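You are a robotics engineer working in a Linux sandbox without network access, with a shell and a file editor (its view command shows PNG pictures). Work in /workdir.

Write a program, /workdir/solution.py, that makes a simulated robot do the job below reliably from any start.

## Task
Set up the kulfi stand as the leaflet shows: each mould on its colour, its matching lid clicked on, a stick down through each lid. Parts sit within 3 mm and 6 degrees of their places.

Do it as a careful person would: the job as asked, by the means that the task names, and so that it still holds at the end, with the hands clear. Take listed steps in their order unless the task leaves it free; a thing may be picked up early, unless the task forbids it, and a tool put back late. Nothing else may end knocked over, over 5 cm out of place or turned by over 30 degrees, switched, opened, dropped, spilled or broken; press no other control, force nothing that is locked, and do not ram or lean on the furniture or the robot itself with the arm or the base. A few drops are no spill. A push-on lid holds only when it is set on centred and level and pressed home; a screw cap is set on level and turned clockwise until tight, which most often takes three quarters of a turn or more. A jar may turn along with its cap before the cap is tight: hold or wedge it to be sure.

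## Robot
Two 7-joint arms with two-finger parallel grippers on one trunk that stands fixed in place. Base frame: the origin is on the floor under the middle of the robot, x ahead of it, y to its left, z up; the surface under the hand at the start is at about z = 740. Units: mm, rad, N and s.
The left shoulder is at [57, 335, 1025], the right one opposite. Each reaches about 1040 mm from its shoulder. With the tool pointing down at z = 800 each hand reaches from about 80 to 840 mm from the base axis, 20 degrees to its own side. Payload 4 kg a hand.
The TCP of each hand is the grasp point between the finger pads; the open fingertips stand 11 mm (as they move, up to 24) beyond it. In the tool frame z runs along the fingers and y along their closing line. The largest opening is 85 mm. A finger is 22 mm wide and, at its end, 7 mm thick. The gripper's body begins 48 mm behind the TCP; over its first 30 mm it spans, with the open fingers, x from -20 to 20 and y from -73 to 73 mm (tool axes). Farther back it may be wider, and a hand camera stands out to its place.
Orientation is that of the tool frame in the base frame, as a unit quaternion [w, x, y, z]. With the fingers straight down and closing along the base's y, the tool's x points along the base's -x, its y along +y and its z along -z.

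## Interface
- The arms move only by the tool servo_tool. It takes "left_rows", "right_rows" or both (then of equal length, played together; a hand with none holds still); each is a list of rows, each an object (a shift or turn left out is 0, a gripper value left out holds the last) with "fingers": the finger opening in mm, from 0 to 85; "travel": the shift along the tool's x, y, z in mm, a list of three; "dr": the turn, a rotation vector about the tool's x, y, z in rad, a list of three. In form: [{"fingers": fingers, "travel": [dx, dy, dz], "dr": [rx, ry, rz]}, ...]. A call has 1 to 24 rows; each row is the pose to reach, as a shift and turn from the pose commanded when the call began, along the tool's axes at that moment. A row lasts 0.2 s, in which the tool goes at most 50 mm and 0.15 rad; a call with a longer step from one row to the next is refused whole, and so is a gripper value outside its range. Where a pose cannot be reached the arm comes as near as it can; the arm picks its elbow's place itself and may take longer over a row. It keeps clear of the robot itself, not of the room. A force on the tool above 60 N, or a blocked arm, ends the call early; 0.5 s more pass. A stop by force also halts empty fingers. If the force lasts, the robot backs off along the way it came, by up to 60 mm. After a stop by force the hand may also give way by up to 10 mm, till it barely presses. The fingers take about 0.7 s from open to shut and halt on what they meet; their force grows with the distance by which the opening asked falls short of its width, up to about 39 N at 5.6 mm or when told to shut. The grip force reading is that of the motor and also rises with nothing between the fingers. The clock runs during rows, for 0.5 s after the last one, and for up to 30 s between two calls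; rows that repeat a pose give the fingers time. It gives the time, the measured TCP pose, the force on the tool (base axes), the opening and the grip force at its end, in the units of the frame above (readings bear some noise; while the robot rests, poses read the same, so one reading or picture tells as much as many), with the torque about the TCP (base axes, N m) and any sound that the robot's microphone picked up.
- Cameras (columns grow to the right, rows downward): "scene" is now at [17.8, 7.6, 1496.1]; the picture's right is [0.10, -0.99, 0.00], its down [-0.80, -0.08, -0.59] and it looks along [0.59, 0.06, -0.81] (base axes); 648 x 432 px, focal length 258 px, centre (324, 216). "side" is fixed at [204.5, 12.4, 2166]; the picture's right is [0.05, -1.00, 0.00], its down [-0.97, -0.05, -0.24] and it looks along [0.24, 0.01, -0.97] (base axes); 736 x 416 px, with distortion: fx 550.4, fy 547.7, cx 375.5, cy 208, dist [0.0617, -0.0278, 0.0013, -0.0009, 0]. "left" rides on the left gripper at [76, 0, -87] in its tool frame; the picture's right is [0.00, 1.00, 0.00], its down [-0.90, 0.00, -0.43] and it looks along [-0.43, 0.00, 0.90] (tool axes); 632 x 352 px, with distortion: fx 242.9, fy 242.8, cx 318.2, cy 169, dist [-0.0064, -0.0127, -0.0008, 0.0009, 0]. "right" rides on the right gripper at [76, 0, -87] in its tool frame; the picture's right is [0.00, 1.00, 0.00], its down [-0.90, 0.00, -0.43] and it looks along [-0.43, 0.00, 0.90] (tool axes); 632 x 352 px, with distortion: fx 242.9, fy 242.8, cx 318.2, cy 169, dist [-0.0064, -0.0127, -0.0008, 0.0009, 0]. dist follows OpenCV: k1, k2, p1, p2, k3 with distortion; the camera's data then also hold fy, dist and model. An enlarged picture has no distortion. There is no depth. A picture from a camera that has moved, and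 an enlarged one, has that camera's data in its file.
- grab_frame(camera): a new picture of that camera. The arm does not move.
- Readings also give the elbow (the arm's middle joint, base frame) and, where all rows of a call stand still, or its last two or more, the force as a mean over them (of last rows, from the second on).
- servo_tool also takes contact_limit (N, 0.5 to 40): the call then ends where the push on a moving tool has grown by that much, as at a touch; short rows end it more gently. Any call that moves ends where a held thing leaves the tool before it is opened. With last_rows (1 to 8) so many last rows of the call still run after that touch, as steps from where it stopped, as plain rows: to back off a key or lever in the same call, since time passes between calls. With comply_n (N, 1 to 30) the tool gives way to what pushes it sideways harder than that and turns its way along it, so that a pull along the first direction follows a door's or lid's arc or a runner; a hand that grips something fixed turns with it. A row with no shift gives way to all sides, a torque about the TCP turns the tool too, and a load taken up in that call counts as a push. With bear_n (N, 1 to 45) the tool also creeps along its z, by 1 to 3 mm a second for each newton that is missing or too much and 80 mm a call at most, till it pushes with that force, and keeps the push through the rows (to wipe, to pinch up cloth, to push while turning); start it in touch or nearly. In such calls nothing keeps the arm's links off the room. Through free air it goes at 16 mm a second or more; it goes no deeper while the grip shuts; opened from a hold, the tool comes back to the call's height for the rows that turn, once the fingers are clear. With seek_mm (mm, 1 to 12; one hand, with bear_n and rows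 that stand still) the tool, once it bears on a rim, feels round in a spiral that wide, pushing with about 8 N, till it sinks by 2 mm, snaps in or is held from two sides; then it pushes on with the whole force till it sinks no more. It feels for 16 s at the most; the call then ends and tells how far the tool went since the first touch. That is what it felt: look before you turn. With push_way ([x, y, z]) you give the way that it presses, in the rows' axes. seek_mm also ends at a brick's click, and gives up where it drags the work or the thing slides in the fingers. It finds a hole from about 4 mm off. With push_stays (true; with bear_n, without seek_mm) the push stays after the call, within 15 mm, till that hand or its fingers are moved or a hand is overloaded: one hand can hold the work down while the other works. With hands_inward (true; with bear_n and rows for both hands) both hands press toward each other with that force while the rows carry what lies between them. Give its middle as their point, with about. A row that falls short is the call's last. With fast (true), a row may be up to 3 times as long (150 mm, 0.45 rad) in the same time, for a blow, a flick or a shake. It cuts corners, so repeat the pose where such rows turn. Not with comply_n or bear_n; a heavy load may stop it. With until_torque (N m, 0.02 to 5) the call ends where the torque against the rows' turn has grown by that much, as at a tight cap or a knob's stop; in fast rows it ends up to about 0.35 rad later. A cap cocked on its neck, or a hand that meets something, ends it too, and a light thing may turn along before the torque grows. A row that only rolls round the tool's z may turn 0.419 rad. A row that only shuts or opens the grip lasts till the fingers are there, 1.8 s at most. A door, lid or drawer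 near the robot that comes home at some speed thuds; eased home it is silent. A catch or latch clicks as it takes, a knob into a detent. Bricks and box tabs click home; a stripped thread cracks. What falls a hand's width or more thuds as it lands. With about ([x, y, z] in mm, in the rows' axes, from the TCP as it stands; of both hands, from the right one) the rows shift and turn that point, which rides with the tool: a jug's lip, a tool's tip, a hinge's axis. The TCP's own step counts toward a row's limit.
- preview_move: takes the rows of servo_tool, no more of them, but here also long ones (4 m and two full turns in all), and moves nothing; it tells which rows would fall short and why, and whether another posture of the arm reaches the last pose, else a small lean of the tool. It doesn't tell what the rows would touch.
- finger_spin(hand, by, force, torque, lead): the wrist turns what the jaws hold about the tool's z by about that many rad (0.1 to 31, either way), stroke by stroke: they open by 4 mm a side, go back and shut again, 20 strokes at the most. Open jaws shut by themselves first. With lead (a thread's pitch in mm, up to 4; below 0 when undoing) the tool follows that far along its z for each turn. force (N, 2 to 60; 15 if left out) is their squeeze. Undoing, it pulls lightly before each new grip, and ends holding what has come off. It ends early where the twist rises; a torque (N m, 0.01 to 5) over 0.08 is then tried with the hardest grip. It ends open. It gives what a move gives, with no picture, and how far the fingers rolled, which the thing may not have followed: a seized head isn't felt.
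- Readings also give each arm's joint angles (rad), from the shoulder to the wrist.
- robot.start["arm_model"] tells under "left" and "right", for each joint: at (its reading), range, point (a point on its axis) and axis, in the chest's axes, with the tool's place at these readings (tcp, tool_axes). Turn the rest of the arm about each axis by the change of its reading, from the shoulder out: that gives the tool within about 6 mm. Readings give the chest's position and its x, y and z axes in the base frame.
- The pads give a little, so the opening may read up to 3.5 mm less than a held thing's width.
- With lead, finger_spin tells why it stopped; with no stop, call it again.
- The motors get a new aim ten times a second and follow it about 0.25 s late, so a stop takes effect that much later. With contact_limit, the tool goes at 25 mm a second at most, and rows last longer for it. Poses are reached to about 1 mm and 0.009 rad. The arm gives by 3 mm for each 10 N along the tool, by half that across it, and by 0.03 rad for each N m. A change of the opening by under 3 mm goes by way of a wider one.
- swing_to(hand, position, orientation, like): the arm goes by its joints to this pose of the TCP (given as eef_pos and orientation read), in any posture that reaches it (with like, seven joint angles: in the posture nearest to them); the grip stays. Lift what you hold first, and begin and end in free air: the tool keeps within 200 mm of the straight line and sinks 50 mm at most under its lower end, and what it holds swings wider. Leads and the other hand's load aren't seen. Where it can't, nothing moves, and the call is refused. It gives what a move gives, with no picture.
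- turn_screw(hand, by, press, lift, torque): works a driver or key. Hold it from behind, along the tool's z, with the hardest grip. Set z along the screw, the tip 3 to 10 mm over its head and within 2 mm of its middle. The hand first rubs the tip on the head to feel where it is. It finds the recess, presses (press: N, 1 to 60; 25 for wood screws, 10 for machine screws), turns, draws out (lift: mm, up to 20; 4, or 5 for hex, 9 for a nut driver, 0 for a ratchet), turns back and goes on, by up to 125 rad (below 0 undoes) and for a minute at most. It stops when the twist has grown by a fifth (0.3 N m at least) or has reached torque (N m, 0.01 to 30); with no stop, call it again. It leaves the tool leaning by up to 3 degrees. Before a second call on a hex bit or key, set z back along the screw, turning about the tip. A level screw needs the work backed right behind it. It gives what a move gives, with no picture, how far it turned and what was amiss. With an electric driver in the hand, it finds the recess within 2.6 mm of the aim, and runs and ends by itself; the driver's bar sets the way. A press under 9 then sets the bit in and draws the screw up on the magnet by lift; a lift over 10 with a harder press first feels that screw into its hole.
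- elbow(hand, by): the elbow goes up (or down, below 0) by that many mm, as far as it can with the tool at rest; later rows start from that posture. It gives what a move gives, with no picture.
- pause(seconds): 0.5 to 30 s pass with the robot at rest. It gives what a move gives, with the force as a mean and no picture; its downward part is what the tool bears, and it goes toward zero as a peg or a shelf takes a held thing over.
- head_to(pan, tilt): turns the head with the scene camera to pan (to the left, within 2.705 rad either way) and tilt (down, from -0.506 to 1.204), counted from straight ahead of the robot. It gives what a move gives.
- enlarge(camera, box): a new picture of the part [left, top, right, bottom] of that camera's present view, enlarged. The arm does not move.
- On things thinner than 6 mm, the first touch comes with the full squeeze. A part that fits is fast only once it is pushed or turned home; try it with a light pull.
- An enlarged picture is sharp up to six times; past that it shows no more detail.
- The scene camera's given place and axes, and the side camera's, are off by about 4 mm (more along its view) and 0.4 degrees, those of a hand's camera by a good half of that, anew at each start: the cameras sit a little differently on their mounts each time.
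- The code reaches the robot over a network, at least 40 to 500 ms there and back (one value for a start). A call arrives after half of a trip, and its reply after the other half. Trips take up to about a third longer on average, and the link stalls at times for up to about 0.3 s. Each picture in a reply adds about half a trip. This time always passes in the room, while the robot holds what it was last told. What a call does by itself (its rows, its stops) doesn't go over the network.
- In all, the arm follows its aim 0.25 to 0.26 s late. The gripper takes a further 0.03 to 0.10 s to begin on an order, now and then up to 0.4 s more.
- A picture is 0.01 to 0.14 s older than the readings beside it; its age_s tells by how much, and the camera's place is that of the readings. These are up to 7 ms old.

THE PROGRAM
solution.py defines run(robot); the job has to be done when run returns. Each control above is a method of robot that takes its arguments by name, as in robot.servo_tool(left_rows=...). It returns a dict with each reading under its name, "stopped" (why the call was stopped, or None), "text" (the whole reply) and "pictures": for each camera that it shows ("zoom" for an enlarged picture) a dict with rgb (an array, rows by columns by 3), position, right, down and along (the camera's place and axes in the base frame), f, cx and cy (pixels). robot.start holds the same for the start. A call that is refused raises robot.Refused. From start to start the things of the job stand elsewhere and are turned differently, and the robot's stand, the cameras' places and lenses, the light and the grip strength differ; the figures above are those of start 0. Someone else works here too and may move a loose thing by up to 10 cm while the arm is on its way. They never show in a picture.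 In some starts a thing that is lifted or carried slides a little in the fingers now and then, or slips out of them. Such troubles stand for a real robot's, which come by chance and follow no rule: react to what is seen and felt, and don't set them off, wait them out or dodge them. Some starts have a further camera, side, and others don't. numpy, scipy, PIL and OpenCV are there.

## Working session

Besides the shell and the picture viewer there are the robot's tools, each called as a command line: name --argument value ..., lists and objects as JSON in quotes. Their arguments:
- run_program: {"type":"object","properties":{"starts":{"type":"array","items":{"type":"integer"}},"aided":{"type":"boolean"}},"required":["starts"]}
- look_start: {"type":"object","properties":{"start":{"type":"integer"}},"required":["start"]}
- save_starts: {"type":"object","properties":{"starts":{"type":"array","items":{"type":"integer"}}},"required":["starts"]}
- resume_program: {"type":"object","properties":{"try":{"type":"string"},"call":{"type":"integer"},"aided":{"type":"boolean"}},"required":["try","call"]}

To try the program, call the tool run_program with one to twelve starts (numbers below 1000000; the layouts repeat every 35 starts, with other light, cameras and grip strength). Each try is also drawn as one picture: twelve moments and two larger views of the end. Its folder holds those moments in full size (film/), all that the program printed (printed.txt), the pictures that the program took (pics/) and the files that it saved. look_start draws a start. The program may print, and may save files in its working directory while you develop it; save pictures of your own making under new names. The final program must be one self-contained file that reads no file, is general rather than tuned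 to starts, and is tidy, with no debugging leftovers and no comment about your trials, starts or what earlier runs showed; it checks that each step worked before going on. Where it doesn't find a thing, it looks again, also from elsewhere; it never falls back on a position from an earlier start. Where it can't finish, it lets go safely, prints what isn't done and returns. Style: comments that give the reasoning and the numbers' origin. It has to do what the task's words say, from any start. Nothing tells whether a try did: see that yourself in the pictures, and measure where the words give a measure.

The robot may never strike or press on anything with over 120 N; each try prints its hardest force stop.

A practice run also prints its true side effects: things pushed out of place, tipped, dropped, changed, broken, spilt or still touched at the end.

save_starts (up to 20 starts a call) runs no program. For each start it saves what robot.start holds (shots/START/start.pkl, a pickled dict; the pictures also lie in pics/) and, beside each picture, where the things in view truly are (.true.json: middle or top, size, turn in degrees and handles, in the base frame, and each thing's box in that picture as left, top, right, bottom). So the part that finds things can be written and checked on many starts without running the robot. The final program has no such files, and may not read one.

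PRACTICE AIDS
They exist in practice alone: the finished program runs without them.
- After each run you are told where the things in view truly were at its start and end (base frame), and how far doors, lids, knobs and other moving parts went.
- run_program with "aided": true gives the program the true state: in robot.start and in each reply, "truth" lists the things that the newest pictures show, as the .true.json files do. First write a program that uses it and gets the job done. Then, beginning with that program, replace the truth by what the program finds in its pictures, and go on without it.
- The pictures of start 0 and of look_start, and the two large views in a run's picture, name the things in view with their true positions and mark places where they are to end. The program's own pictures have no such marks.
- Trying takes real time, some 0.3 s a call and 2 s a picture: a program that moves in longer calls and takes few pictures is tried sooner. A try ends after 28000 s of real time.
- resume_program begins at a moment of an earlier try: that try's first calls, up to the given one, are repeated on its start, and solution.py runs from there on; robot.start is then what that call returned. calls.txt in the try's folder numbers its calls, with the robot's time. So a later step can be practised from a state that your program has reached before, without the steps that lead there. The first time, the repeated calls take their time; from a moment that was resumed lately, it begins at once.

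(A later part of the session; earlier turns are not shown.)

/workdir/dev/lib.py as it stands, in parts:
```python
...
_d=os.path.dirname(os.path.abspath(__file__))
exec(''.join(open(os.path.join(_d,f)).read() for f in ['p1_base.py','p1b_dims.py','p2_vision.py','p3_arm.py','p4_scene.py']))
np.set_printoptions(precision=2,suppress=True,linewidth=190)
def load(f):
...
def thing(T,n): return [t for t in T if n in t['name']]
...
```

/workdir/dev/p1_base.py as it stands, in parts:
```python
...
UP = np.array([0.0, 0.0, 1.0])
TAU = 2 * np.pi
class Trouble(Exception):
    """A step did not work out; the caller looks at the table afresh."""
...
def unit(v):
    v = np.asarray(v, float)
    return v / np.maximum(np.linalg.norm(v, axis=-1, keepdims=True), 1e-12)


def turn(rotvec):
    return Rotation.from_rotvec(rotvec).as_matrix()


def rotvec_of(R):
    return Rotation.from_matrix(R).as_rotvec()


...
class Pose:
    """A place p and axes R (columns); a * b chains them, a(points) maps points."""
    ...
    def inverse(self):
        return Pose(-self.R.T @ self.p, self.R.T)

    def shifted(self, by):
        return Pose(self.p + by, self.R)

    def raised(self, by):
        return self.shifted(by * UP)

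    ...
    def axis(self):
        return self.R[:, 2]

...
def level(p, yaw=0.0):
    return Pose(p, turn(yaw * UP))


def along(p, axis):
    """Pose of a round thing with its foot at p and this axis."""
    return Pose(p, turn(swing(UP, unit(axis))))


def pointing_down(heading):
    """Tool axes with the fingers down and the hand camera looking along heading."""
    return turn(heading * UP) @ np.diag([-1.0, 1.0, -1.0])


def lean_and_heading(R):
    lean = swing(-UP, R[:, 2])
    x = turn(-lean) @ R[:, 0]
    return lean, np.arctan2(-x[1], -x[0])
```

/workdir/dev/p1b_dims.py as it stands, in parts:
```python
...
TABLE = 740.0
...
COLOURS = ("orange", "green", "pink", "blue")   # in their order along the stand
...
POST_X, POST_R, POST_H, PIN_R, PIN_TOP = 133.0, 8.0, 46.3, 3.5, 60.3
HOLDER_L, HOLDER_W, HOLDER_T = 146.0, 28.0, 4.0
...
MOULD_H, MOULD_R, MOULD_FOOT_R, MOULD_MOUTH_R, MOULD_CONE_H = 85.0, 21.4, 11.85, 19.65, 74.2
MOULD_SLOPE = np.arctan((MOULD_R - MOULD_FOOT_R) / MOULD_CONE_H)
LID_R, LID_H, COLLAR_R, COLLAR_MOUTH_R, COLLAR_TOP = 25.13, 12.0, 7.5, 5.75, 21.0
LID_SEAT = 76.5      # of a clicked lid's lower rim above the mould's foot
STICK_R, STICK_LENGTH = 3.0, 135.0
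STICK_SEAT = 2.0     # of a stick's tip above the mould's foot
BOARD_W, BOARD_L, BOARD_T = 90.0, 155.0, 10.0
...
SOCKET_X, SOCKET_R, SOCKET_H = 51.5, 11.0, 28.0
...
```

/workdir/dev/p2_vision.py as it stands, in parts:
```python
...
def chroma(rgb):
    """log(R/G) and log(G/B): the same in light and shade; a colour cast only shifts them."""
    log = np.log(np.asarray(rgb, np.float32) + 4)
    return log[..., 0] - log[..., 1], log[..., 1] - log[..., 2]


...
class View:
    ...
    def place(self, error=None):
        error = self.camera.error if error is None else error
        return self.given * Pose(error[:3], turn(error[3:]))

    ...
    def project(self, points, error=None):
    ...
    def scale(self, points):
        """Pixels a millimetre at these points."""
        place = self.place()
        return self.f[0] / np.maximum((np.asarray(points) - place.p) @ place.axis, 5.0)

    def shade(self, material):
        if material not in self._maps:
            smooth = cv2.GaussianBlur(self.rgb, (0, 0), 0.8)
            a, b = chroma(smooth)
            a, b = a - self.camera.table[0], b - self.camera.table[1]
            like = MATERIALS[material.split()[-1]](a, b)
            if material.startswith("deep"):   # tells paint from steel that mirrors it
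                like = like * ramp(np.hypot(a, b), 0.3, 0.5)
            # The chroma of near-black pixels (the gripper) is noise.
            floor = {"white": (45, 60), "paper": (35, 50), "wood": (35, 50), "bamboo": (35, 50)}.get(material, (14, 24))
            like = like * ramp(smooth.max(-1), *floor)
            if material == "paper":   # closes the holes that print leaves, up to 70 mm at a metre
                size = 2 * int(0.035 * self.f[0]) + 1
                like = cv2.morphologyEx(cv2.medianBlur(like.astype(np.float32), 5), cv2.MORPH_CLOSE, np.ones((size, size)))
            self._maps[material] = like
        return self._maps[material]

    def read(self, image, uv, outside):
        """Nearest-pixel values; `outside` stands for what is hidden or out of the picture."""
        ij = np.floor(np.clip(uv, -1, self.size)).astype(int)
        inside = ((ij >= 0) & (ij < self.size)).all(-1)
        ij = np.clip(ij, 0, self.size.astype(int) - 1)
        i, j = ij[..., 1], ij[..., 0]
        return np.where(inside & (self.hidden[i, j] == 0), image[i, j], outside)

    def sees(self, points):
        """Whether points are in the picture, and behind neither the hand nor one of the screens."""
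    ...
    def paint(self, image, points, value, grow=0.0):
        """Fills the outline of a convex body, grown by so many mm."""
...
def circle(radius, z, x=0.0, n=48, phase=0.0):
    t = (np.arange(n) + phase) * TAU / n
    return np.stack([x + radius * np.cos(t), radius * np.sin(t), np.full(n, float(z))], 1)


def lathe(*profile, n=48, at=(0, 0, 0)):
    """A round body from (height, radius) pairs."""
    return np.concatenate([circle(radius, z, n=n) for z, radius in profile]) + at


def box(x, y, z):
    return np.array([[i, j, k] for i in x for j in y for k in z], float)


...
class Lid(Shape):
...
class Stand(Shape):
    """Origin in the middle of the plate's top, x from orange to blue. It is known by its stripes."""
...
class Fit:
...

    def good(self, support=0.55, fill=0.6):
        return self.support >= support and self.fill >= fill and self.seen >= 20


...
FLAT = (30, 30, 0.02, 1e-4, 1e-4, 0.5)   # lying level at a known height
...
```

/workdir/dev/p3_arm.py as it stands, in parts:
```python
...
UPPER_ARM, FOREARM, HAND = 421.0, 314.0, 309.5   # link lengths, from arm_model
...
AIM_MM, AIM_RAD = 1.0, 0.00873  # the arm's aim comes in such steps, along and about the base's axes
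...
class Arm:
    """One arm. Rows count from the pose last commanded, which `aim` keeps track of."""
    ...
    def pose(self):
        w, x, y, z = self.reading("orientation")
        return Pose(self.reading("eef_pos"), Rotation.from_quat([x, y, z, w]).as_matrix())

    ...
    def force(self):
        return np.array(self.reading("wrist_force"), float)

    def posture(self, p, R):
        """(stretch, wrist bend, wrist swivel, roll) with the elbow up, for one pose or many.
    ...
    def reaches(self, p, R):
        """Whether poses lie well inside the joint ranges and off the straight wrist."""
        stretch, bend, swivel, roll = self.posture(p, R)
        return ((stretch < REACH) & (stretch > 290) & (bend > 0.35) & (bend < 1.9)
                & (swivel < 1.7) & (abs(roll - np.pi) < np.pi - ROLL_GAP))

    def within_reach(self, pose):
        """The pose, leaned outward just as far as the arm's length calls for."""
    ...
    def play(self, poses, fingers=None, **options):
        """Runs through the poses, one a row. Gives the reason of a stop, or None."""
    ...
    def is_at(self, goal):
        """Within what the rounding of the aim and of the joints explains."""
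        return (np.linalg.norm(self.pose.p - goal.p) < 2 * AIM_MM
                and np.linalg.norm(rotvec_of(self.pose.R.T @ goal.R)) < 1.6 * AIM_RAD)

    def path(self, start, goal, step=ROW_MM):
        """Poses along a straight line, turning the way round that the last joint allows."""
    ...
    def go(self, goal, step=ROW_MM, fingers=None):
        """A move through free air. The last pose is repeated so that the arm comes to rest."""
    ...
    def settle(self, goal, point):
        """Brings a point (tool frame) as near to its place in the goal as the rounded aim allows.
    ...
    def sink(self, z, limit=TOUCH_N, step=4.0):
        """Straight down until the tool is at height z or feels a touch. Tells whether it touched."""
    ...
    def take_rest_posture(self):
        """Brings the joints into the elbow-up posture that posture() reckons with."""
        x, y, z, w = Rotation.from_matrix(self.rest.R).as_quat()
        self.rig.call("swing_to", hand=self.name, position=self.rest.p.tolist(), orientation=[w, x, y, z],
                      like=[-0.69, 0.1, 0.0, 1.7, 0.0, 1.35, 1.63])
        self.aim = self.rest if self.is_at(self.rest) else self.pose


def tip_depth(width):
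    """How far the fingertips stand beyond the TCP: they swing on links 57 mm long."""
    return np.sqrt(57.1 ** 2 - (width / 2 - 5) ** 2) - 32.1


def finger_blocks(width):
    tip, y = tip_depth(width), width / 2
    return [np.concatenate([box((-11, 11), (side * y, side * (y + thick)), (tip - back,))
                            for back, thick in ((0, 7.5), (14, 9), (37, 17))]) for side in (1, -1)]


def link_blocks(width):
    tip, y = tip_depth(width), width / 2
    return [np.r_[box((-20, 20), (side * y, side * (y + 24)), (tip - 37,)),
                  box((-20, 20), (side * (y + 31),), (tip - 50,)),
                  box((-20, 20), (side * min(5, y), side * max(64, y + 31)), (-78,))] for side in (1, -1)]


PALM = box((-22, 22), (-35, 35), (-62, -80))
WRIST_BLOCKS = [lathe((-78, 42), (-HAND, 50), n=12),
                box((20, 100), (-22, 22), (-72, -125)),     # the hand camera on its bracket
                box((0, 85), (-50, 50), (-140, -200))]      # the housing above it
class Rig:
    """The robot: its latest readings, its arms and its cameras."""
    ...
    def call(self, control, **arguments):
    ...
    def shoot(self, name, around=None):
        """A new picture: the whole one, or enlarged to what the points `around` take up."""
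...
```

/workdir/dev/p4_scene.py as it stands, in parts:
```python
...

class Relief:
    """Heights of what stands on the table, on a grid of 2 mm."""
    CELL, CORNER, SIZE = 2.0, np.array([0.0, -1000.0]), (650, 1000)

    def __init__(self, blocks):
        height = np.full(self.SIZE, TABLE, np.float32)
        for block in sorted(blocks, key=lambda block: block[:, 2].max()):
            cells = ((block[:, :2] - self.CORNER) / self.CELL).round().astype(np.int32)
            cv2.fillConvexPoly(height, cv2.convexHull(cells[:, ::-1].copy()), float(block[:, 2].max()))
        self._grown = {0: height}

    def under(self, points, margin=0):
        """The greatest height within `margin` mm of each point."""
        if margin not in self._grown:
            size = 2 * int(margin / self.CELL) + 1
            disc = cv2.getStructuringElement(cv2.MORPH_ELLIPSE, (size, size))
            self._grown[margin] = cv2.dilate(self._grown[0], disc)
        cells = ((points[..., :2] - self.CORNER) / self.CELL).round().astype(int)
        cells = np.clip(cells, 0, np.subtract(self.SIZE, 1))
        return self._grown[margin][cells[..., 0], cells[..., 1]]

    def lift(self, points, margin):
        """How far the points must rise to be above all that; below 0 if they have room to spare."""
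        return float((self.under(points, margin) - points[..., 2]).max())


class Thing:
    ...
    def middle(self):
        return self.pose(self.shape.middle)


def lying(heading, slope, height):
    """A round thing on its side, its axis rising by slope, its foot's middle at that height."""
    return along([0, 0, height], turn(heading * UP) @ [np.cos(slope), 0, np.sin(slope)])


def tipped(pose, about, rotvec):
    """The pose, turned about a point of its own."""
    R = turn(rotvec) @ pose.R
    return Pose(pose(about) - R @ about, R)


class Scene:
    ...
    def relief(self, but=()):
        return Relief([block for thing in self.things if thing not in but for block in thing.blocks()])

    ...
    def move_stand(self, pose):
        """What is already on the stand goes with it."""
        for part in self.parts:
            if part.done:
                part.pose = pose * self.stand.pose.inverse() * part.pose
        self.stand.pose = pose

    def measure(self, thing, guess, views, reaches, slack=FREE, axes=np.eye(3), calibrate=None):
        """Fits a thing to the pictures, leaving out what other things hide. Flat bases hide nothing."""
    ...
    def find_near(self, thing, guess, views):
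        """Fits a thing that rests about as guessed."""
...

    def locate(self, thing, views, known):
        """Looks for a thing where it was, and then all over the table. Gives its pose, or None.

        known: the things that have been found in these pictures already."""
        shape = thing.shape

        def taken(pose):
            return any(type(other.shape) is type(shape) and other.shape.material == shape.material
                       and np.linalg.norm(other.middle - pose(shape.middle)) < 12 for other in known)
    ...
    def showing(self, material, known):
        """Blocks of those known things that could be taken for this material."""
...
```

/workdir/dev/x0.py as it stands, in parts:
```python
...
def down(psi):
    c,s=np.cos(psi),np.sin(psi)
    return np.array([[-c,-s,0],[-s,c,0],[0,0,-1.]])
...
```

```bash
cd /workdir/dev && python3 - <<'E'
s=open('p2_vision.py').read()
s=s.replace('''    def good(self, support=0.55, fill=0.6):
        return self.support >= support and self.fill >= fill and self.seen >= 20''','''    def good(self):
        """Right fits score 0.7 to 1 on both counts; in dim light one of the two may sag."""
        return min(self.support, self.fill) >= 0.5 and self.support + self.fill >= 1.2 and self.seen >= 20''')
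s=s.replace('''    def shade(self, material):''','''    def learn_table(self):
        """Notes the camera's colour cast: most of the work area is bare table."""
        x, y = np.meshgrid(np.arange(350, 900, 10), np.arange(-550, 550, 10))
        points = np.stack([x.ravel(), y.ravel(), np.full(x.size, TABLE)], 1)
        j, i = self.project(points[self.sees(points)]).astype(int).T
        self.camera.table = np.median(chroma(cv2.blur(self.rgb, (3, 3))[i, j]), axis=1)

    def shade(self, material):''')
open('p2_vision.py','w').write(s)
s=open('p3_arm.py').read()
s=s.replace("lathe((-78, 42), (-HAND, 50), n=12)","lathe((-78, 42), (-HAND - 50, 55), n=12)")
open('p3_arm.py','w').write(s)
E
cat > p5_plan.py <<'E'


# ---------------------------------------------------------------------------
# Choosing a grip
# ---------------------------------------------------------------------------

def sprinkle(blocks, spacing):
    """The corners of blocks, and points about `spacing` apart on their edges and diagonals."""
    points = []
    for block in blocks:
        t = np.linspace(0, 1, int(np.ptp(block, axis=0).max() / spacing) + 2)[:, None, None, None]
        points.append((block[:, None] * t + block[None] * (1 - t)).reshape(-1, 3))
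    points = np.concatenate(points)
    return np.concatenate(blocks + [points[np.unique((points / spacing).round(), axis=0, return_index=True)[1]]])


@lru_cache(maxsize=None)
def hand_points(narrow, wide):
    """Points of the fingers, and of the rest of the hand, as it opens from narrow to wide."""
    fingers = [block for width in np.linspace(narrow, wide, 3) for block in finger_blocks(width)]
    return sprinkle(fingers, 4), sprinkle(link_blocks(narrow) + link_blocks(wide) + [PALM] + WRIST_BLOCKS, 12)


class Handling:
    """How a kind of part is gripped and set in. Every part is gripped across its z axis.

    width      between the fingers
    grip_at    height on the part of the point that is gripped
    depths     how far the fingertips may reach beyond that point, the best first
    shifts     how far that point may lie off the middle of the pads
    leans      angles (degrees) between part and fingers; above 0 its foot is toward the hand camera
    spins      number of turns about its axis that leave the part the same
    sight      the hand camera's distance for a close look
    lift       the rise that frees it where it is picked up
    entry      the rise above its seat at which it is clear of the stand
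    aside      where it waits (tool's x and y) so that the camera sees its seat beside it
    proud      it has gone in when it stops at most this far above its seat"""
    shifts, spins, lift = (0,), 36, 15.0

    @property
    def opening(self):
        return self.width + 16

    @property
    def release(self):
        return self.width + 10

    def holds(self):
        """(cost, pose of the part in the tool's frame), the cheapest first."""
        holds = []
        for lean in self.leans:
            R = turn([0, np.radians(lean), 0]) @ pointing_down(0)
            for rank, depth in enumerate(self.depths):
                for shift in self.shifts:
                    # Leaning away from the camera, a long part hides behind the fingers.
                    cost = 0.04 * abs(lean) + 0.04 * max(0, -lean - 8) + 0.4 * rank + 0.05 * abs(shift)
                    grip = np.array([shift, 0, tip_depth(self.width) - depth])
                    holds.append((cost, Pose(grip - R @ (self.grip_at * UP), R)))
        return sorted(holds, key=lambda hold: hold[0])


class HolderHandling(Handling):
    width, grip_at, depths, leans, spins = 2 * HOLDER_L and 2 * HOLDER_W, 0.0, (2.2, 1.0), (0, 5, -5), 2
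    sight, entry, aside, proud = 300.0, PIN_TOP - POST_H + 4, (0, 85), 3.0


class MouldHandling(Handling):
    """By the straight band at its mouth: the cone below would squeeze out of the fingers."""
    width, grip_at, depths, leans = 2 * MOULD_R, (MOULD_CONE_H + MOULD_H) / 2, (14, 9), range(-30, 66, 5)
    sight, entry, aside, proud = 215.0, POST_H + 2 * HOLDER_T + 6, (0, 0), 2.5


class LidHandling(Handling):
    width, grip_at, depths, leans = 2 * LID_R, LID_H / 2, (4.2, 3, 1.5, 0, -1.5), range(-36, 37, 4)
    shifts = (0, 5, -5)
    sight, entry, aside, proud = 175.0, MOULD_H - LID_SEAT + 4, (-36, 0), 5.0


class StickHandling(Handling):
    width, grip_at, depths, leans = 2 * STICK_R, STICK_LENGTH - 17, (13,), range(-12, 37, 4)
    lift = SOCKET_H + 8
    sight, entry, aside, proud = 210.0, LID_SEAT + COLLAR_TOP - STICK_SEAT + 4, (-12, 0), 4.0


HANDLINGS = {Holder: HolderHandling(), Mould: MouldHandling(), Lid: LidHandling(), Stick: StickHandling()}


def handling_of(part):
    return HANDLINGS[type(part.shape)]


def best_tool_pose(arm, handling, hold, pose, rise, opening, relief, like=None):
    """Of the tool poses that have the held part at this pose, the one with the most room.

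    It must be in reach there and `rise` mm higher. Gives (cost, tool pose); (inf, None) if there is none."""
    spun = pose.R @ turn(np.arange(handling.spins)[:, None] * TAU / handling.spins * UP)
    tool = hold.inverse()
    R, p = spun @ tool.R, pose.p + spun @ tool.p
    usable = arm.reaches(p, R) & arm.reaches(p + rise * UP, R) & (R[:, 2, 2] < -0.35)
    if not usable.any():
        return np.inf, None
    R, p = R[usable], p[usable]
    fingers, body = (points @ R.transpose(0, 2, 1) + p[:, None] for points in hand_points(handling.width, opening))

    def room(points, margin):
        return (points[..., 2] - relief.under(points, margin)).min(1)

    stretch, _, _, roll = arm.posture(p, R)
    cost = (0.01 * np.maximum(stretch - 650, 0) + 0.3 * (roll / np.pi - 1) ** 2
            + 5 * abs(R[:, 2, 1])   # fingers that close on a slope sweep sideways as they come down
            + sum(1.0 * (room(fingers, margin) < 1.2) for margin in (4, 8, 14))
            + sum(0.7 * (room(body, margin) < 10) for margin in (16, 30)))
    if like is not None:
        cost += 0.25 * np.arccos(np.clip((np.einsum("ij,nij->n", like, R) - 1) / 2, -1, 1))
    cost[(room(fingers, 2) < 1.2) | (room(body, 8) < 6)] = np.inf
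    k = cost.argmin()
    return (cost[k], Pose(p[k], R[k])) if np.isfinite(cost[k]) else (np.inf, None)


class Grip:
    """An arm's hold on a part: `hold` is the part's pose in the tool's frame."""

    def __init__(self, arm, part, hold, pick, rise, cost):
        self.arm, self.part, self.hold, self.pick, self.rise, self.cost = arm, part, hold, pick, rise, cost
        self.handling = handling_of(part)


def relief_for(scene, part):
    """What the hand must keep off while it holds this part. The fingers pass close by a lid's own mould."""
    return scene.relief([part, part.base] if part in scene.lids else [part])


def plan_grip(scene, arms, part, present=None):
    """The best grip that both takes the part from where it is and sets it in its seat, or None.

    present: the arm that is over the part already, and is therefore preferred as it stands."""
    handling, home, best = handling_of(part), scene.home(part), None
    at_home = np.linalg.norm((part.pose.p - home.p)[:2]) < 25 and part.pose.p[2] > home.p[2] - 5
    rise = handling.entry if at_home else handling.lift
    around_pick = relief_for(scene, part) if at_home else scene.relief([part])
    around_seat = relief_for(scene, part)
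    for own_cost, hold in handling.holds():
        if best and own_cost >= best.cost:
            break
        for arm in arms:
            cost, pick = best_tool_pose(arm, handling, hold, part.pose, rise + 10, handling.opening, around_pick,
                                        arm.aim.R if arm is present else None)
            if pick:
                cost += own_cost + 1.5 * (present not in (None, arm))
                cost += best_tool_pose(arm, handling, hold, home, handling.entry + 8, handling.release, around_seat)[0]
                if cost < (best.cost if best else np.inf):
                    best = Grip(arm, part, hold, pick, rise, cost)
    return best
E
sed -i 's/2 \* HOLDER_L and 2 \* HOLDER_W/2 * HOLDER_W/' p5_plan.py
sed -i '1i from functools import lru_cache\n' p1_base.py
sed -i "s/'p4_scene.py'\]/'p4_scene.py','p5_plan.py']/" lib.py
cat > t10.py <<'E'
from lib import *
import time
class FakeRig:
    last={'left_orientation':[0,0,1,0],'right_orientation':[0,0,1,0],'left_eef_pos':[0,0,0],'right_eef_pos':[0,0,0]}
def truth_scene(s):
    T={}
    for f in sorted(glob.glob(f'../shots/{s}/pics/*.true.json')):
        d=json.load(open(f)); d=[v for v in d.values() if isinstance(v,list) and v and isinstance(v[0],dict)][0]
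        for t in d: T[(t['name'],tuple(t['centre']))]=t
    T=list(T.values()); S=Scene()
    t=thing(T,'stand')[0]; S.stand.pose=level([*t['centre'][:2],750.7],np.radians(t['yaw']))
    for b,t in zip(S.boards,sorted(thing(T,'board'),key=lambda t:-t['centre'][1])): b.pose=level([*t['centre'][:2],750],np.radians(t['yaw']))
    S.leaflet.pose=level([S.boards[0].pose.p[0]+155,S.boards[0].pose.p[1]-270,740])
    t=thing(T,'holder')[0]; S.holder.pose=level(t['centre'],np.radians(t['yaw']))
    for c,m,l in zip(COLOURS,S.moulds,S.lids):
        t=thing(T,c+' kulfi')[0]; P=np.array(t['centre'])
        if t['tilt']>40:
            r=lying(rng.uniform(0,TAU),MOULD_SLOPE,740+MOULD_FOOT_R); m.pose=r.shifted((P-r(m.shape.middle))*[1,1,0])
        else: m.pose=level([*P[:2],t['foot_top_z'][0]])
        t=thing(T,c+' mould lid')[0]; P=np.array(t['centre']); ax=UP
        if t['tilt']>2:
            B=S.boards[1].pose; q=B.inverse()(P); k=np.argmax(abs(q[:2])-[90,155]); out=B.R[:,k]*np.sign(q[k]); a=np.radians(t['tilt']); ax=out*np.sin(a)+UP*np.cos(a)
        l.pose=along(P-10.5*ax,ax)
        if t['tilt']<2: l.pose.p[2]=t['foot_top_z'][0]
    for k in S.sticks: k.pose=level(S.boards[0].pose([SOCKET_X,k.socket,0]))
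    return S
rng=np.random.default_rng(0)
if __name__=='__main__':
  arms=[Arm(FakeRig,n) for n in('left','right')]
  for s in range(20):
    S=truth_scene(s); o=[]; t0=time.time()
    for step in S.steps:
        while any(not p.done for p in step):
            todo=[p for p in step if not p.done]; G=[plan_grip(S,arms,p) for p in todo]; G=[g for g in G if g]
            if not G: o.append('FAIL '+str([(p.name,p.pose.p) for p in todo])); break
            g=min(G,key=lambda g:g.cost-10*(g.part.pose.tilt>.8)); 
            o.append('%s%s%s %.1f/%d'%(g.arm.name[0].upper(),g.part.name[0],'*' if g.part.pose.tilt>.05 else '',g.cost,np.degrees(np.arcsin(-g.hold.axis[0]))))
            g.part.done=True; g.part.pose=S.home(g.part)
        o.append('|')
    print(s,'%.0fs'%(time.time()-t0),' '.join(o))
E
python3 t10.py
```

```text
0 11s Lh 0.0/0 | Lp 0.0/0 Rg 0.0/0 Rb 0.0/0 Lo 0.7/-5 | Rp 0.1/0 Rb 0.7/0 Lg* 1.8/0 Ro 1.9/-12 | Ls 0.0/0 Ls 0.0/0 Ls 0.0/0 Ls 0.6/-8 |
1 5s Lh 0.0/0 | Rg 0.0/0 Lo 0.0/0 Lp 0.2/-5 Rb 0.5/-5 | Rb 0.0/0 Rg 0.3/0 Ro 0.4/0 Rp 1.4/-8 | Ls 0.0/0 Ls 0.0/0 Ls 0.1/0 Ls 0.5/-8 |
2 8s Lh 0.7/0 | Rp 0.0/0 Ro 0.0/0 Rg 0.0/0 Rb 0.2/0 | Lo 0.0/0 Rb 0.0/0 Lg* 0.9/0 Rp 1.9/16 | Ls 0.0/0 Ls 0.0/0 Ls 0.0/0 Ls 0.4/-8 |
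3 16s Lh 0.0/0 | Rb 0.0/0 Lg 0.0/0 Lp 0.2/-5 Lo 0.5/-5 | Rp 0.0/0 Rb 0.1/0 Rg* 2.2/8 Ro* 3.2/32 | Ls 0.0/0 Ls 0.0/0 Ls 0.0/0 Ls 0.4/-8 |
4 6s Lh 0.0/0 | Lb* 3.1/55 Lg 0.0/0 Rp 0.0/0 Lo 0.2/-5 | Rp 0.0/0 Rg 0.5/0 Rb 0.7/-8 Ro 0.9/0 | Ls 0.0/0 Ls 0.0/0 Ls 0.0/0 Ls 0.4/-8 |
5 11s Lh 0.0/0 | Rg 0.0/0 Ro 0.0/0 Rp 0.3/-5 Rb 0.8/-10 | Rp 0.6/0 Ro* 1.4/-4 Rb* 1.8/12 Rg 2.6/32 | Ls 0.0/0 Ls 0.0/0 Ls 0.6/-8 Ls 1.4/28 |
6 15s Lh 0.0/0 | Rp 0.0/0 Rg 0.0/0 Rb 0.5/-10 Ro 0.6/-5 | Lp 0.0/0 Ro 0.0/0 Rb 0.6/0 Lg* 3.7/32 | Ls 0.0/0 Ls 0.0/0 Ls 0.2/-4 Ls 0.9/-8 |
7 5s Lh 0.7/0 | Rg 0.0/0 Rp 0.1/0 Rb 0.3/-5 Ro 0.3/-5 | Lo 0.0/0 Rp 0.0/0 Rg 0.0/0 Rb 0.9/-8 | Ls 0.0/0 Ls 0.0/0 Ls 0.3/-4 Ls 1.1/-12 |
8 8s Lh 0.0/0 | Rb 0.0/0 Rg 0.0/0 Ro 0.2/-5 Rp 1.3/-14 | Lp 0.0/0 Rg 0.3/0 Ro 0.6/0 Rb* 1.6/16 | Ls 0.0/0 Ls 0.0/0 Ls 0.0/0 Ls 0.4/-8 |
9 11s Lh 0.1/0 | Rb 0.0/0 Rg 0.0/0 Ro 0.1/0 Rp 0.5/-5 | Rb 0.0/0 Ro* 1.2/0 Rp 1.6/4 Rg* 4.9/28 | Ls 0.0/0 Ls 0.0/0 Ls 0.3/-8 Ls 0.9/-12 |
10 8s Lh 0.0/0 | Lp 0.0/0 Lb 0.0/0 Lo 0.5/-5 Lg 0.8/-5 | Lb 0.1/0 Lg 0.3/0 Rp 0.8/-8 Lo 0.9/0 | Ls 0.0/0 Ls 0.0/0 Ls 0.0/0 Ls 0.4/-8 |
11 12s Lh 0.0/0 | Rb 0.0/0 Ro 0.0/0 Rp 0.0/0 Rg 0.9/-10 | Rp 0.5/0 Ro* 0.6/0 Rb 2.0/0 Rg* 2.4/24 | Ls 0.0/0 Ls 0.1/0 Ls 0.3/-8 Ls 1.1/-12 |
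12 6s Lh 0.0/0 | Lg 0.0/0 Rb 0.0/0 Lp 0.0/0 Lo 1.0/-10 | Rp 0.2/0 Lb 0.3/0 Lo 0.3/0 Rg 0.9/0 | Ls 0.0/0 Ls 0.0/0 Ls 0.3/-4 Ls 0.5/-8 |
13 18s Lh 0.0/0 | Lg 0.0/0 Rp* 1.6/19 Lb 1.0/-10 Ro 1.7/25 | Rp 0.9/0 Rb* 1.6/16 Rg 2.1/-16 Lo 3.1/-16 | Ls 0.0/0 Ls 0.0/0 Ls 0.3/-4 Ls 1.1/-12 |
14 6s Lh 0.0/0 | Ro 0.0/0 Rg 0.0/0 Rb 0.2/0 Rp 0.8/-5 | Rp 0.0/0 Ro 0.0/0 Rb 0.7/0 Rg 2.1/16 | Ls 0.0/0 Ls 0.0/0 Ls 0.3/-8 Ls 1.1/-12 |
15 5s Lh 0.7/0 | Lp 0.0/0 Rg 0.0/0 Lb 0.3/-5 Ro 1.3/25 | Lb 0.1/0 Rp 0.2/0 Rg 0.3/0 Ro 0.4/0 | Ls 0.0/0 Ls 0.0/0 Ls 0.1/0 Ls 0.6/-8 |
16 11s Lh 0.0/0 | Lp* 3.6/65 Lo 0.0/0 Lg 0.5/-5 Lb 0.7/-5 | Rb 0.2/0 Lo 1.3/-8 Rg* 2.2/-8 Rp 3.0/32 | Ls 0.0/0 Ls 0.0/0 Ls 0.0/0 Ls 0.4/-8 |
17 9s Lh 0.2/0 | Rb 0.0/0 Lg 0.1/0 Rp 0.2/-5 Ro 0.7/-5 | Rp 0.1/0 Rb* 1.0/-4 Ro 1.1/-4 Rg 3.8/32 | Ls 0.0/0 Ls 0.2/0 Ls 0.4/-8 Ls 1.3/24 |
18 11s Lh 0.0/0 | Ro 0.0/0 Rg 0.0/0 Rp 0.5/-5 Rb 0.5/-5 | Ro 0.0/0 Lp 0.1/0 Lb* 0.8/-8 Rg 1.8/0 | Ls 0.0/0 Ls 0.0/0 Ls 0.0/0 Ls 0.6/-8 |
19 6s Lh 0.0/0 | Rp 0.0/0 Rg 0.0/0 Ro 0.3/-5 FAIL [('blue mould', array([ 613.07, -128.37,  751.85]))] | Lo 0.0/0 Rb 0.0/0 Rg 1.3/-8 Rp* 1.5/16 | Ls 0.0/0 Ls 0.0/0 Ls 0.1/0 Ls 0.5/-8 |
```

```bash
cd /workdir/dev && cat > p6_job.py <<'E'


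# ---------------------------------------------------------------------------
# The job
# ---------------------------------------------------------------------------

CARRY_OVER = TABLE + BOARD_T + MOULD_H + 15   # clears a mould wherever someone may have put it
OFF_MM, OFF_RAD = 2.3, np.radians(4.5)        # the task's 3 mm and 6 degrees, less the error of measuring
PRESS_N = 16.0      # a lid clicks at about 10 N; the fingers begin to slide on it at 24 N
TRIES = 7           # for each part
# Shifts (x, y in mm, turn in rad) for further goes at a seat: one step of the arm's aim each way.
NUDGES = [(0, 0, 0), (0, 0, 0), (0, 1, 0), (0, -1, 0), (1, 0, 0), (-1, 0, 0), (0, 0, AIM_RAD), (0, 0, -AIM_RAD)]


class Job:
    def __init__(self, robot):
        self.rig, self.scene = Rig(robot), Scene()
        self.arms = list(self.rig.arms.values())
        self.held = None   # the Grip on the part that is in a hand

    # -- Moving about --------------------------------------------------------

    def points_of(self, arm, opening=None):
        """Points of the hand and of what it holds, in the tool's frame."""
        widths = sorted(round(width) for width in (arm.width, opening or arm.width))
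        points = list(hand_points(*widths))
        if self.held and self.held.arm is arm:
            points.append(self.held.hold(sprinkle(self.held.part.shape.blocks, 6)))
        return np.concatenate(points)

    def obstacles(self):
        return self.scene.relief([self.held.part] if self.held else [])

    def clear_of_things(self, arm, pose, opening=None, gap=8):
        """The pose, raised until hand and load are above everything, and leaned into reach."""
        points, relief = self.points_of(arm, opening), self.obstacles()
        for _ in range(4):
            pose = arm.within_reach(pose)
            pose = pose.raised(max(0.0, relief.lift(pose(points), gap) + gap))
        return pose

    def travel(self, arm, goal, opening=None):
        """Up as far as things call for, across, and straight down."""
        points, relief, start = self.points_of(arm, opening), self.obstacles(), arm.aim
        far = (np.linalg.norm((goal.p - start.p)[:2]) > 100
               or np.linalg.norm(rotvec_of(start.R.T @ goal.R)) > 0.6)
        # Fast moves cut corners and lag, so long ones get more room.
        margin, gap, floor = (24, 18, CARRY_OVER) if far else (6, 3, TABLE)
        height = 0.0
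        for _ in range(4):
            up, over = (arm.within_reach(end.raised(height - end.p[2])) if height > end.p[2] + 0.5 else end
                        for end in (start, goal))
            for pose in [up] + arm.path(up, over, 15):
                short = max(relief.lift(pose(points), margin) + gap, floor - pose(points)[:, 2].min())
                if short > 0:
                    height = max(height, pose.p[2] + short + 1)
        if up is not start:
            arm.go(up)
        arm.go(over, fingers=opening)
        if over is not goal:
            arm.go(goal, step=30)

    def park(self, arm):
        if not arm.is_at(arm.rest):
            self.travel(arm, arm.rest)

    def give_way_to(self, arm):
        """Only one arm is over the table at a time."""
        for other in self.arms:
            if other is not arm:
                self.park(other)

    def face(self, arm, point, R, distance, opening=None):
        """Brings the hand camera this far from a point, looking straight at it, with about these tool axes."""
        ahead = self.rig.mounts[arm.name](distance * UP)
        for _ in range(3):
            pose = arm.within_reach(Pose(point - R @ ahead, R))
            R = pose.R
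        self.give_way_to(arm)
        self.travel(arm, self.clear_of_things(arm, pose, opening, 14), opening)

    def face_from(self, arm, point, roll, distance, lean=0.0):
        """As face(), with the last joint at about this roll, and the fingers leaning away from the robot."""
        outward = unit((point - arm.shoulder) * [1, 1, 0])
        R = turn(lean * np.cross(outward, UP)) @ pointing_down(np.arctan2(outward[1], outward[0]) + roll)
        self.face(arm, point, R, distance, None if self.held else 85)

    def nearest_arm(self, point):
        return min(self.arms, key=lambda arm: np.linalg.norm(point - arm.shoulder))

    # -- Looking -------------------------------------------------------------

    def overview(self):
        """The scene camera's whole picture and three enlarged parts, with the arms out of the way."""
        for arm in self.arms:
            self.park(arm)
        self.follow_load()
        views = [self.rig.shoot("scene")]
        if views[0].camera.table is None:
            views[0].learn_table()
        return views + [self.rig.shoot("scene", box((580,), (y - 340, y + 340), (TABLE,))) for y in (-300, 0, 300)]

    def survey(self, needed=(), views=None):
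        """Finds all that is still loose. For needed things that don't show, the hand cameras search the table."""
        scene = self.scene
        loose = [thing for thing in scene.things if not thing.done and not (self.held and thing is self.held.part)]
        missing = scene.survey(views or self.overview(), loose)
        for thing in missing:
            if thing in scene.parts:
                thing.pose = None
        for y, x in itertools.product((-330, 0, 330), (480, 740)):
            if not any(thing in missing for thing in needed):
                return
            spot = np.array([x, y, TABLE])
            arm = self.nearest_arm(spot)
            self.face_from(arm, spot, np.pi / 2 * (2 - arm.side), 400)
            view = self.rig.shoot(arm.name)
            if view.camera.table is None:
                view.learn_table()
            missing = scene.survey([view], missing)

    def calibrate(self, arm):
        """A camera's mounting error turns with the hand and the stand doesn't: three views part the two."""
        scene, camera, views = self.scene, self.rig.cameras[arm.name], []
        for roll, lean in [(1.3, 0), (np.pi, 0.45), (4.9, 0)][::arm.side]:
            self.face_from(arm, scene.stand.pose.p, roll, 280, lean)
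            views.append(self.rig.shoot(arm.name, scene.stand.pose(lathe((0, 165), n=16))))
        views[0].learn_table()
        camera.error = np.zeros(6)
        found = scene.measure(scene.stand, scene.stand.pose, views, (9, 6, 4, 2, 1, 1), FLAT,
                              calibrate=(camera, (3, 3, 3, 0.006, 0.006, 0.006)))   # as the cameras are specified
        if found.support < 0.75:
            raise Trouble(f"the {arm.name} camera does not see the stand where it was")
        scene.stand.pose = found.pose

    def prepare(self):
        """Finds the things and learns the cameras' errors from the stand."""
        scene = self.scene
        for arm in self.arms:
            arm.take_rest_posture()
        self.rig.call("head_to", pan=0.0, tilt=0.9)
        views = self.overview()
        self.survey([scene.stand], views)
        if not scene.stand.pose:
            raise Trouble("the stand is not to be seen")
        for arm in self.arms[::-1]:
            self.calibrate(arm)
        # The stand's place is now known better than the scene camera's own.
        scene.measure(scene.stand, scene.stand.pose, views[1:], (9, 6, 4, 2.5, 2), (0.3, 0.3, 0.01, 1e-4, 1e-4, 0.002),
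                      calibrate=(self.rig.cameras["scene"], (4, 4, 6, 0.007, 0.007, 0.007)))
        self.survey(views=views)

    def look_closely(self, arm, part):
        """Measures a loose part, and what is near it, from the hand that is over it."""
        scene = self.scene
        wide = self.rig.shoot(arm.name)
        around = part.pose(part.shape.body)
        close = self.rig.shoot(arm.name, np.r_[around - 14, around + 14])
        found = scene.measure_closely(part, close)
        if not found.good():
            part.socket = None if part.failures else part.socket
            raise Trouble(f"the {part.name} is not where it was")
        part.pose = found.pose
        for other in scene.moulds + scene.lids:
            if other is not part and other.pose and not other.done and np.linalg.norm(other.middle - part.middle) < 130:
                found = scene.find_near(other, other.pose, [wide])
                if found.good():
                    other.pose = found.pose
        if part.failures < 2 and scene.shows_stranger(wide, part.middle):
            raise Trouble(f"something new has come near the {part.name}")

    def follow_load(self):
        """Notes where the held part is now, or that the fingers have lost it."""
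        if self.held:
            arm, part = self.held.arm, self.held.part
            part.pose = arm.pose * self.held.hold
            # The pads give by up to 3.5 mm.
            if abs(arm.width - self.held.handling.width) > min(4.5, 0.6 * self.held.handling.width):
                part.pose, self.held = None, None

    def measure_load(self, view):
        """The fingers centre a part between them; in their plane it may slide and pivot."""
        arm, part = self.held.arm, self.held.part
        self.follow_load()
        if not self.held:
            raise Trouble(f"the {part.name} has slipped out")
        grip_point, fits = part.pose.inverse()(arm.pose(tip_depth(arm.width) * UP - 8 * UP)), []
        for pivot in (0, 0.15, -0.15, 0.35, -0.35):
            guess = tipped(part.pose, grip_point, pivot * arm.pose.R[:, 1])
            fits.append(self.scene.measure(part, guess, [view], Scene.FROM_NEAR, (4, 0.7, 3, 0.02, 0.15, 0.02), arm.pose.R))
            if fits[-1].support > 0.8:
                break
        found = max(fits, key=lambda f: f.support)
        if not found.good():
            raise Trouble(f"the {part.name} does not sit in the fingers as it did")
        part.pose, self.held.hold = found.pose, arm.pose.inverse() * found.pose

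    def measure_stand(self, view):
        scene = self.scene
        found = scene.measure(scene.stand, scene.stand.pose, [view], (5,) + Scene.FINE, (2, 2, 0.02, 1e-4, 1e-4, 0.01))
        if not found.good():
            raise Trouble("the stand is not where it was")
        scene.move_stand(found.pose)

    def measure_seat(self, part, view):
        """The pose that the part is to get: by the stand, or by the mouth of the part that takes it."""
        scene, base = self.scene, part.base
        if part not in scene.lids + scene.sticks:
            self.measure_stand(view)
            return scene.home(part)
        found = scene.measure(base, base.pose, [view], (5,) + Scene.FINE, (3, 3, 0.3, 0.015, 0.015, 0.1))
        if not found.good():
            raise Trouble(f"the {base.name} is not where it was")
        base.pose = found.pose
        opening = base.pose((MOULD_H if part in scene.lids else COLLAR_TOP) * UP)
        return Pose([*opening[:2], scene.home(part).p[2]], scene.stand.pose.R)

    def check(self, arm, part):
        """Looks whether a part that was let go sits in its place."""
        scene = self.scene
        home = scene.home(part)
        top = home(part.shape.body).mean(0)
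        self.face(arm, top, arm.aim.R, handling_of(part).sight + 25, 85)
        view = self.rig.shoot(arm.name, np.r_[home(part.shape.body), lathe((0, 60), n=8, at=[*home.p[:2], scene.stand.pose.p[2]])])
        self.measure_stand(view)
        if not scene.judge(part, [view]):
            raise Trouble(f"the {part.name} does not sit right")

    # -- Handling ------------------------------------------------------------

    def fetch(self, part):
        """Looks at a part from near by, plans the grip on what is seen, and lifts it."""
        scene, handling, seen_by = self.scene, handling_of(part), None
        for _ in range(3):
            grip = plan_grip(scene, self.arms, part, seen_by)
            if not grip:
                raise Trouble(f"there is no way to grip the {part.name}")
            arm = grip.arm
            if arm is seen_by:
                break
            self.face(arm, part.middle, grip.pick.R, handling.sight, 85)
            self.look_closely(arm, part)
            seen_by = arm
        else:
            raise Trouble(f"neither arm suits the {part.name}")
        points = np.concatenate(hand_points(handling.width, handling.opening))
        above = max(10.0, scene.relief().lift(grip.pick(points), 8) + 6)
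        self.travel(arm, arm.within_reach(grip.pick.raised(above + 8)), handling.opening)
        arm.go(grip.pick.raised(above))
        if arm.sink(grip.pick.p[2]):
            if arm.pose.p[2] > grip.pick.p[2] + 2:
                raise Trouble(f"the fingers met something on their way to the {part.name}")
            arm.go(arm.aim.raised(2))
        arm.grip(0)
        self.held, part.socket, part.done = grip, None, False
        self.follow_load()
        if not self.held:
            arm.grip(min(85, max(handling.opening, arm.width + 10)))
            raise Trouble(f"the fingers closed badly on the {part.name}")
        arm.go(arm.aim.raised(grip.rise), step=10)

    def line_up(self):
        """Waits by the seat and measures part and seat in one picture, so that the errors of
        arm and camera cancel. Gives the tool pose that has the part in its seat."""
        scene, grip = self.scene, self.held
        arm, part, handling = grip.arm, grip.part, grip.handling

        def tool_for(seat, like):
            _, pose = best_tool_pose(arm, handling, grip.hold, seat, handling.entry + 3, handling.release,
                                     relief_for(scene, part), like)
            if not pose:
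                raise Trouble(f"the {part.name} cannot be set in as it is held")
            return pose

        goal = tool_for(scene.home(part), arm.aim.R)
        across = pointing_down(lean_and_heading(goal.R)[1]) @ [*handling.aside, 0]
        self.give_way_to(arm)
        self.travel(arm, self.clear_of_things(arm, goal.raised(handling.entry + 10).shifted(across)))
        if part in scene.lids + scene.sticks:
            wanted = part.base.pose(part.base.shape.body[part.base.shape.body[:, 2] > 0])
        else:
            wanted = scene.stand.pose(box((max(-110, part.seat.p[0] - 110), min(110, part.seat.p[0] + 110)), (-45, 45), (0,)))
        view = self.rig.shoot(arm.name, np.r_[(arm.pose * grip.hold)(part.shape.body), wanted])
        self.measure_load(view)
        return tool_for(self.measure_seat(part, view), arm.aim.R)

    def press_home(self, arm):
        """Presses the lid on, 5 N at a time (the arm gives 3 mm for 10 N). Tells whether it clicked."""
        start = arm.aim
        for _ in range(8):
            if arm.force[2] > PRESS_N:
                break
            if arm.play([arm.aim.raised(-1.5)] * 2):
                raise Trouble("the arm was stopped while pressing a lid on")
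        arm.play([arm.aim.raised(min(0.3 * arm.force[2], start.p[2] - arm.aim.p[2]))] * 2)
        return "snap" in self.rig.heard or "click" in self.rig.heard

    def deliver(self):
        """Sets the held part in its seat and lets go."""
        grip = self.held
        arm, part, handling = grip.arm, grip.part, grip.handling
        for x, y, spin in NUDGES:
            goal = self.line_up()
            goal = Pose(goal.p + self.scene.stand.pose.R @ [x, y, 0], turn(spin * UP) @ goal.R)
            above = goal.raised(handling.entry)
            self.travel(arm, above.raised(6))
            arm.go(above)
            arm.settle(above, grip.hold.p)
            self.rig.heard = ""
            arm.sink(goal.p[2] - 3)
            if arm.pose.p[2] - goal.p[2] < handling.proud and (part not in self.scene.lids or self.press_home(arm)):
                break
            arm.go(arm.aim.raised(above.p[2] + 4 - arm.aim.p[2]), step=8)
        else:
            raise Trouble(f"the {part.name} does not go into its seat")
        self.let_go()
        self.check(arm, part)

    def let_go(self):
        arm, part, handling = self.held.arm, self.held.part, self.held.handling
        part.pose, self.held = arm.pose * self.held.hold, None
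        arm.grip(handling.release)
        fingers, _ = hand_points(handling.width, handling.release)
        arm.go(arm.aim.raised(max(10.0, part.pose(part.shape.body)[:, 2].max() + 6 - arm.pose(fingers)[:, 2].min())), step=12)

    # -- The order of things -------------------------------------------------

    def next_part(self):
        """The easiest of the parts that the leaflet's order allows; None when all are in place."""
        scene = self.scene
        if self.held:
            return self.held.part
        todo = next((todo for todo in ([part for part in step if not part.done] for step in scene.steps) if todo), None)
        if not todo:
            return None

        def difficulty(part):
            grip = part.pose and plan_grip(scene, self.arms, part)
            # A lying part takes a leaning hand, which has most room while the stand is still empty.
            return part.failures + (grip.cost - 5 * (part.pose.tilt > np.pi / 4) if grip else 50)

        return min(todo, key=difficulty)

    def recover(self):
        """After a trouble: up and out of the way, and a fresh look at the table."""
        self.follow_load()
        for arm in self.arms:
            if not arm.is_at(arm.aim):
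                arm.aim = arm.pose
        self.survey()

    def work(self):
        self.prepare()
        while True:
            part = self.next_part()
            if not part or part.failures >= TRIES:
                break
            try:
                if not part.pose:
                    self.survey([part])
                if not part.pose:
                    raise Trouble(f"the {part.name} is not to be seen")
                if not self.held:
                    self.fetch(part)
                self.deliver()
            except Trouble as trouble:
                print(f"{str(trouble)[0].upper()}{str(trouble)[1:]}.")
                part.failures += 1
                self.recover()
        for arm in self.arms:
            self.park(arm)


def run(robot):
    job = Job(robot)
    job.work()
    print("Not done:", [part.name for part in job.scene.parts if not part.done])
E
python3 - <<'E'
s=open('p4_scene.py').read()
s=s.replace('''    def locate(self, thing, views, known):''','''    def measure_closely(self, part, view):
        """Fits a loose part to a hand camera's close-up."""
        if part in self.sticks:   # its sides say nothing of how far along it is
            slack = (9, 9, 0.5, 0.02, 0.02, 0.1) if part.pose.tilt < np.pi / 4 else (9, 9, 1, 0.05, 0.05, 0.2)
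            return self.measure(part, part.pose, [view], self.FROM_NEAR, slack)
        found = self.measure(part, part.pose, [view], self.FROM_NEAR, (30, 30, 5, 0.2, 0.2, 0.5))
        if part in self.lids and (found.support < 0.85 or found.pose.tilt > 0.06):
            # A leaning lid has the outline of one that leans the other way; only its collar differs.
            flat = level(found.pose(Lid.middle) - Lid.middle)
            guesses = [flat] + [tipped(flat, Lid.middle, lean) for lean in circle(0.3, 0, n=6)]
            fits = [self.measure(part, guess, [view], self.FROM_NEAR[1:], (9, 9, 5, 0.15, 0.15, 0.5)) for guess in guesses]
            found = max([found] + fits, key=lambda f: f.support)
        return found

    def judge(self, part, views):
        """Measures a part that was set in its seat, and notes whether it is in place."""
        home = self.home(part)
        slack = (4, 4, 0.5, 0.03, 0.03, 0.1) if part in self.sticks else (4, 4, 2, 0.05, 0.05, 0.05)
        found = self.measure(part, part.pose, views, self.FROM_NEAR[1:], slack)
        part.pose = found.pose
        spin = abs(np.sin(part.pose.yaw - home.yaw)) if part is self.holder else 0
        part.done = (found.good() and np.linalg.norm(part.middle - home(part.shape.middle)) < OFF_MM
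                     and max(part.pose.tilt, spin) < OFF_RAD)
        return part.done

    def shows_stranger(self, view, point):
        """Whether a patch of a part's colour lies near the point where no known thing is."""
        near = np.zeros_like(view.hidden)
        view.paint(near, circle(100, TABLE + BOARD_T, n=16) + point * [1, 1, 0], 1)
        view.paint(near, self.stand.pose(Stand.body), 0, 6.0)
        for colour in COLOURS:
            patch = ((view.shade("deep " + colour) > 0.5) & (near > view.hidden)).astype(np.uint8)
            for block in self.showing(colour, [thing for thing in self.things if thing.pose]):
                view.paint(patch, block, 0, 9.0)
            if patch.sum() / view.scale(point) ** 2 > 500:   # a quarter of a lid, in square mm
                return True
        return False

    def locate(self, thing, views, known):''')
open('p4_scene.py','w').write(s)
s=open('p6_job.py').read()
l="OFF_MM, OFF_RAD = 2.3, np.radians(4.5)        # the task's 3 mm and 6 degrees, less the error of measuring\n"
s=s.replace(l,''); open('p6_job.py','w').write(s)
s=open('p4_scene.py').read()
s=s.replace("class Relief:",l.replace('        #','   #')+"\n\nclass Relief:",1); open('p4_scene.py','w').write(s)
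s=open('p1_base.py').read()
s='import itertools\n'+s; open('p1_base.py','w').write(s)
E
cat > p9_dev.py <<'E'


# ======================= DEV ONLY =======================
import pickle, traceback, time
np.set_printoptions(precision=1, suppress=True, linewidth=200)
_LOG = open('log.txt', 'w'); _J = []; _SHOTS = []; _N = [0]
def _log(*a): print('[%d t%.0f]' % (_N[0], _J[0].rig.last.get('time_s', 0)), *a, file=_LOG, flush=True)
def _wrap(cls, name, after):
    f = getattr(cls, name)
    def g(self, *a, **k):
        r = f(self, *a, **k); after(self, r, *a, **k); return r
    setattr(cls, name, g)
def _called(self, r, control, **k):
    _N[0] += 1
    if r.get('heard') or (r.get('stopped') and 'as much as' not in r['stopped']): _log('  !!', control, r.get('stopped'), r.get('heard'))
_wrap(Rig, 'call', _called)
def _shot(self, v, name, around=None):
    v.n = _N[0]; v.name = name; v.fits = []; v.truth = self.last.get('truth')
    v.tool = self.arms[name].pose if name in self.arms else None
    _SHOTS.append(v)
_wrap(Rig, 'shoot', _shot)
def _measured(self, r, thing, guess, views, *a, **k):
    for v in views: v.fits.append((thing.name, guess.p, guess.R, r.pose.p, r.pose.R, r.support, r.fill, v.camera.error.copy()))
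    if views[0].name != 'scene':
        m = thing.shape.middle
        _log('    fit', views[0].n, thing.name, r.pose(m), 'd', r.pose(m) - guess(m), 'tilt %.1f sup %.2f fill %.2f n %d' % (np.degrees(r.pose.tilt), r.support, r.fill, r.seen))
_wrap(Scene, 'measure', _measured)
_wrap(Arm, 'sink', lambda self, r, z, **k: _log('  sink to %.1f at %.1f touched %s' % (z, self.pose.p[2], r), 'F', self.force))
_wrap(Arm, 'grip', lambda self, r, o: _log('  grip', o, '->', self.width, 'F', self.force))
_wrap(Arm, 'settle', lambda self, r, goal, point: _log('  settle err', self.pose(point) - goal(point), np.degrees(rotvec_of(self.pose.R @ goal.R.T))))
_wrap(Job, 'press_home', lambda self, r, arm: _log('  pressed', r, arm.pose.p[2], arm.force))
_wrap(Job, 'fetch', lambda self, r, part: _log('FETCHED', part.name, self.held.arm.name, 'lean %.0f cost %.1f' % (np.degrees(np.arcsin(-self.held.hold.axis[0])), self.held.cost)))
_wrap(Job, 'measure_load', lambda self, r, v: _log('  in hand', self.held.hold(self.held.handling.grip_at * UP), 'lean %.1f %.1f' % tuple(np.degrees(np.arcsin(-self.held.hold.axis[:2])))))
_wrap(Scene, 'judge', lambda self, r, part, views: _log('JUDGED', part.name, r, part.middle - self.home(part)(part.shape.middle), 'tilt %.1f' % np.degrees(part.pose.tilt)))
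_wrap(Scene, 'survey', lambda self, r, views, things: _log('SURVEY', views[0].n, 'missing', [t.name for t in r], [(t.name[:9], *t.middle.round().astype(int).tolist(), round(np.degrees(t.pose.tilt))) for t in things if t.pose and t not in r and t.socket is None]))
_print = print
def print(*a, **k):
    _print(*a, **k)
    if 'file' not in k: _log('PRINT', *a)
_init = Job.__init__
def _i(self, robot): _J.append(self); _init(self, robot)
Job.__init__ = _i
_run = run
def run(robot):
    t0 = time.time()
    try: _run(robot)
    finally:
        _print('calls', _N[0], 'pics', len(_SHOTS), 'real %.0f cpu %.0f' % (time.time() - t0, time.process_time()))
        pickle.dump([dict(n=v.n, name=v.name, jpg=cv2.imencode('.png', v.rgb.astype(np.uint8))[1] if 0 else None, hidden=cv2.imencode('.png', v.hidden)[1], fits=v.fits, table=v.camera.table, error=v.camera.error, truth=v.truth,
                          tool=v.tool and (v.tool.p, v.tool.R)) for v in _SHOTS], open('fits.pkl', 'wb'))
E
cat > build.sh <<'E'
#!/bin/sh
cd /workdir/dev
cat p1_base.py p1b_dims.py p2_vision.py p3_arm.py p4_scene.py p5_plan.py p6_job.py > ../solution.py
[ "$1" = final ] || cat p9_dev.py >> ../solution.py
python3 -m py_compile ../solution.py && wc -l ../solution.py
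E
chmod +x build.sh; ./build.sh; sed -i "s/'p5_plan.py'\]/'p5_plan.py','p6_job.py']/" lib.py
```

```text
1683 ../solution.py
```

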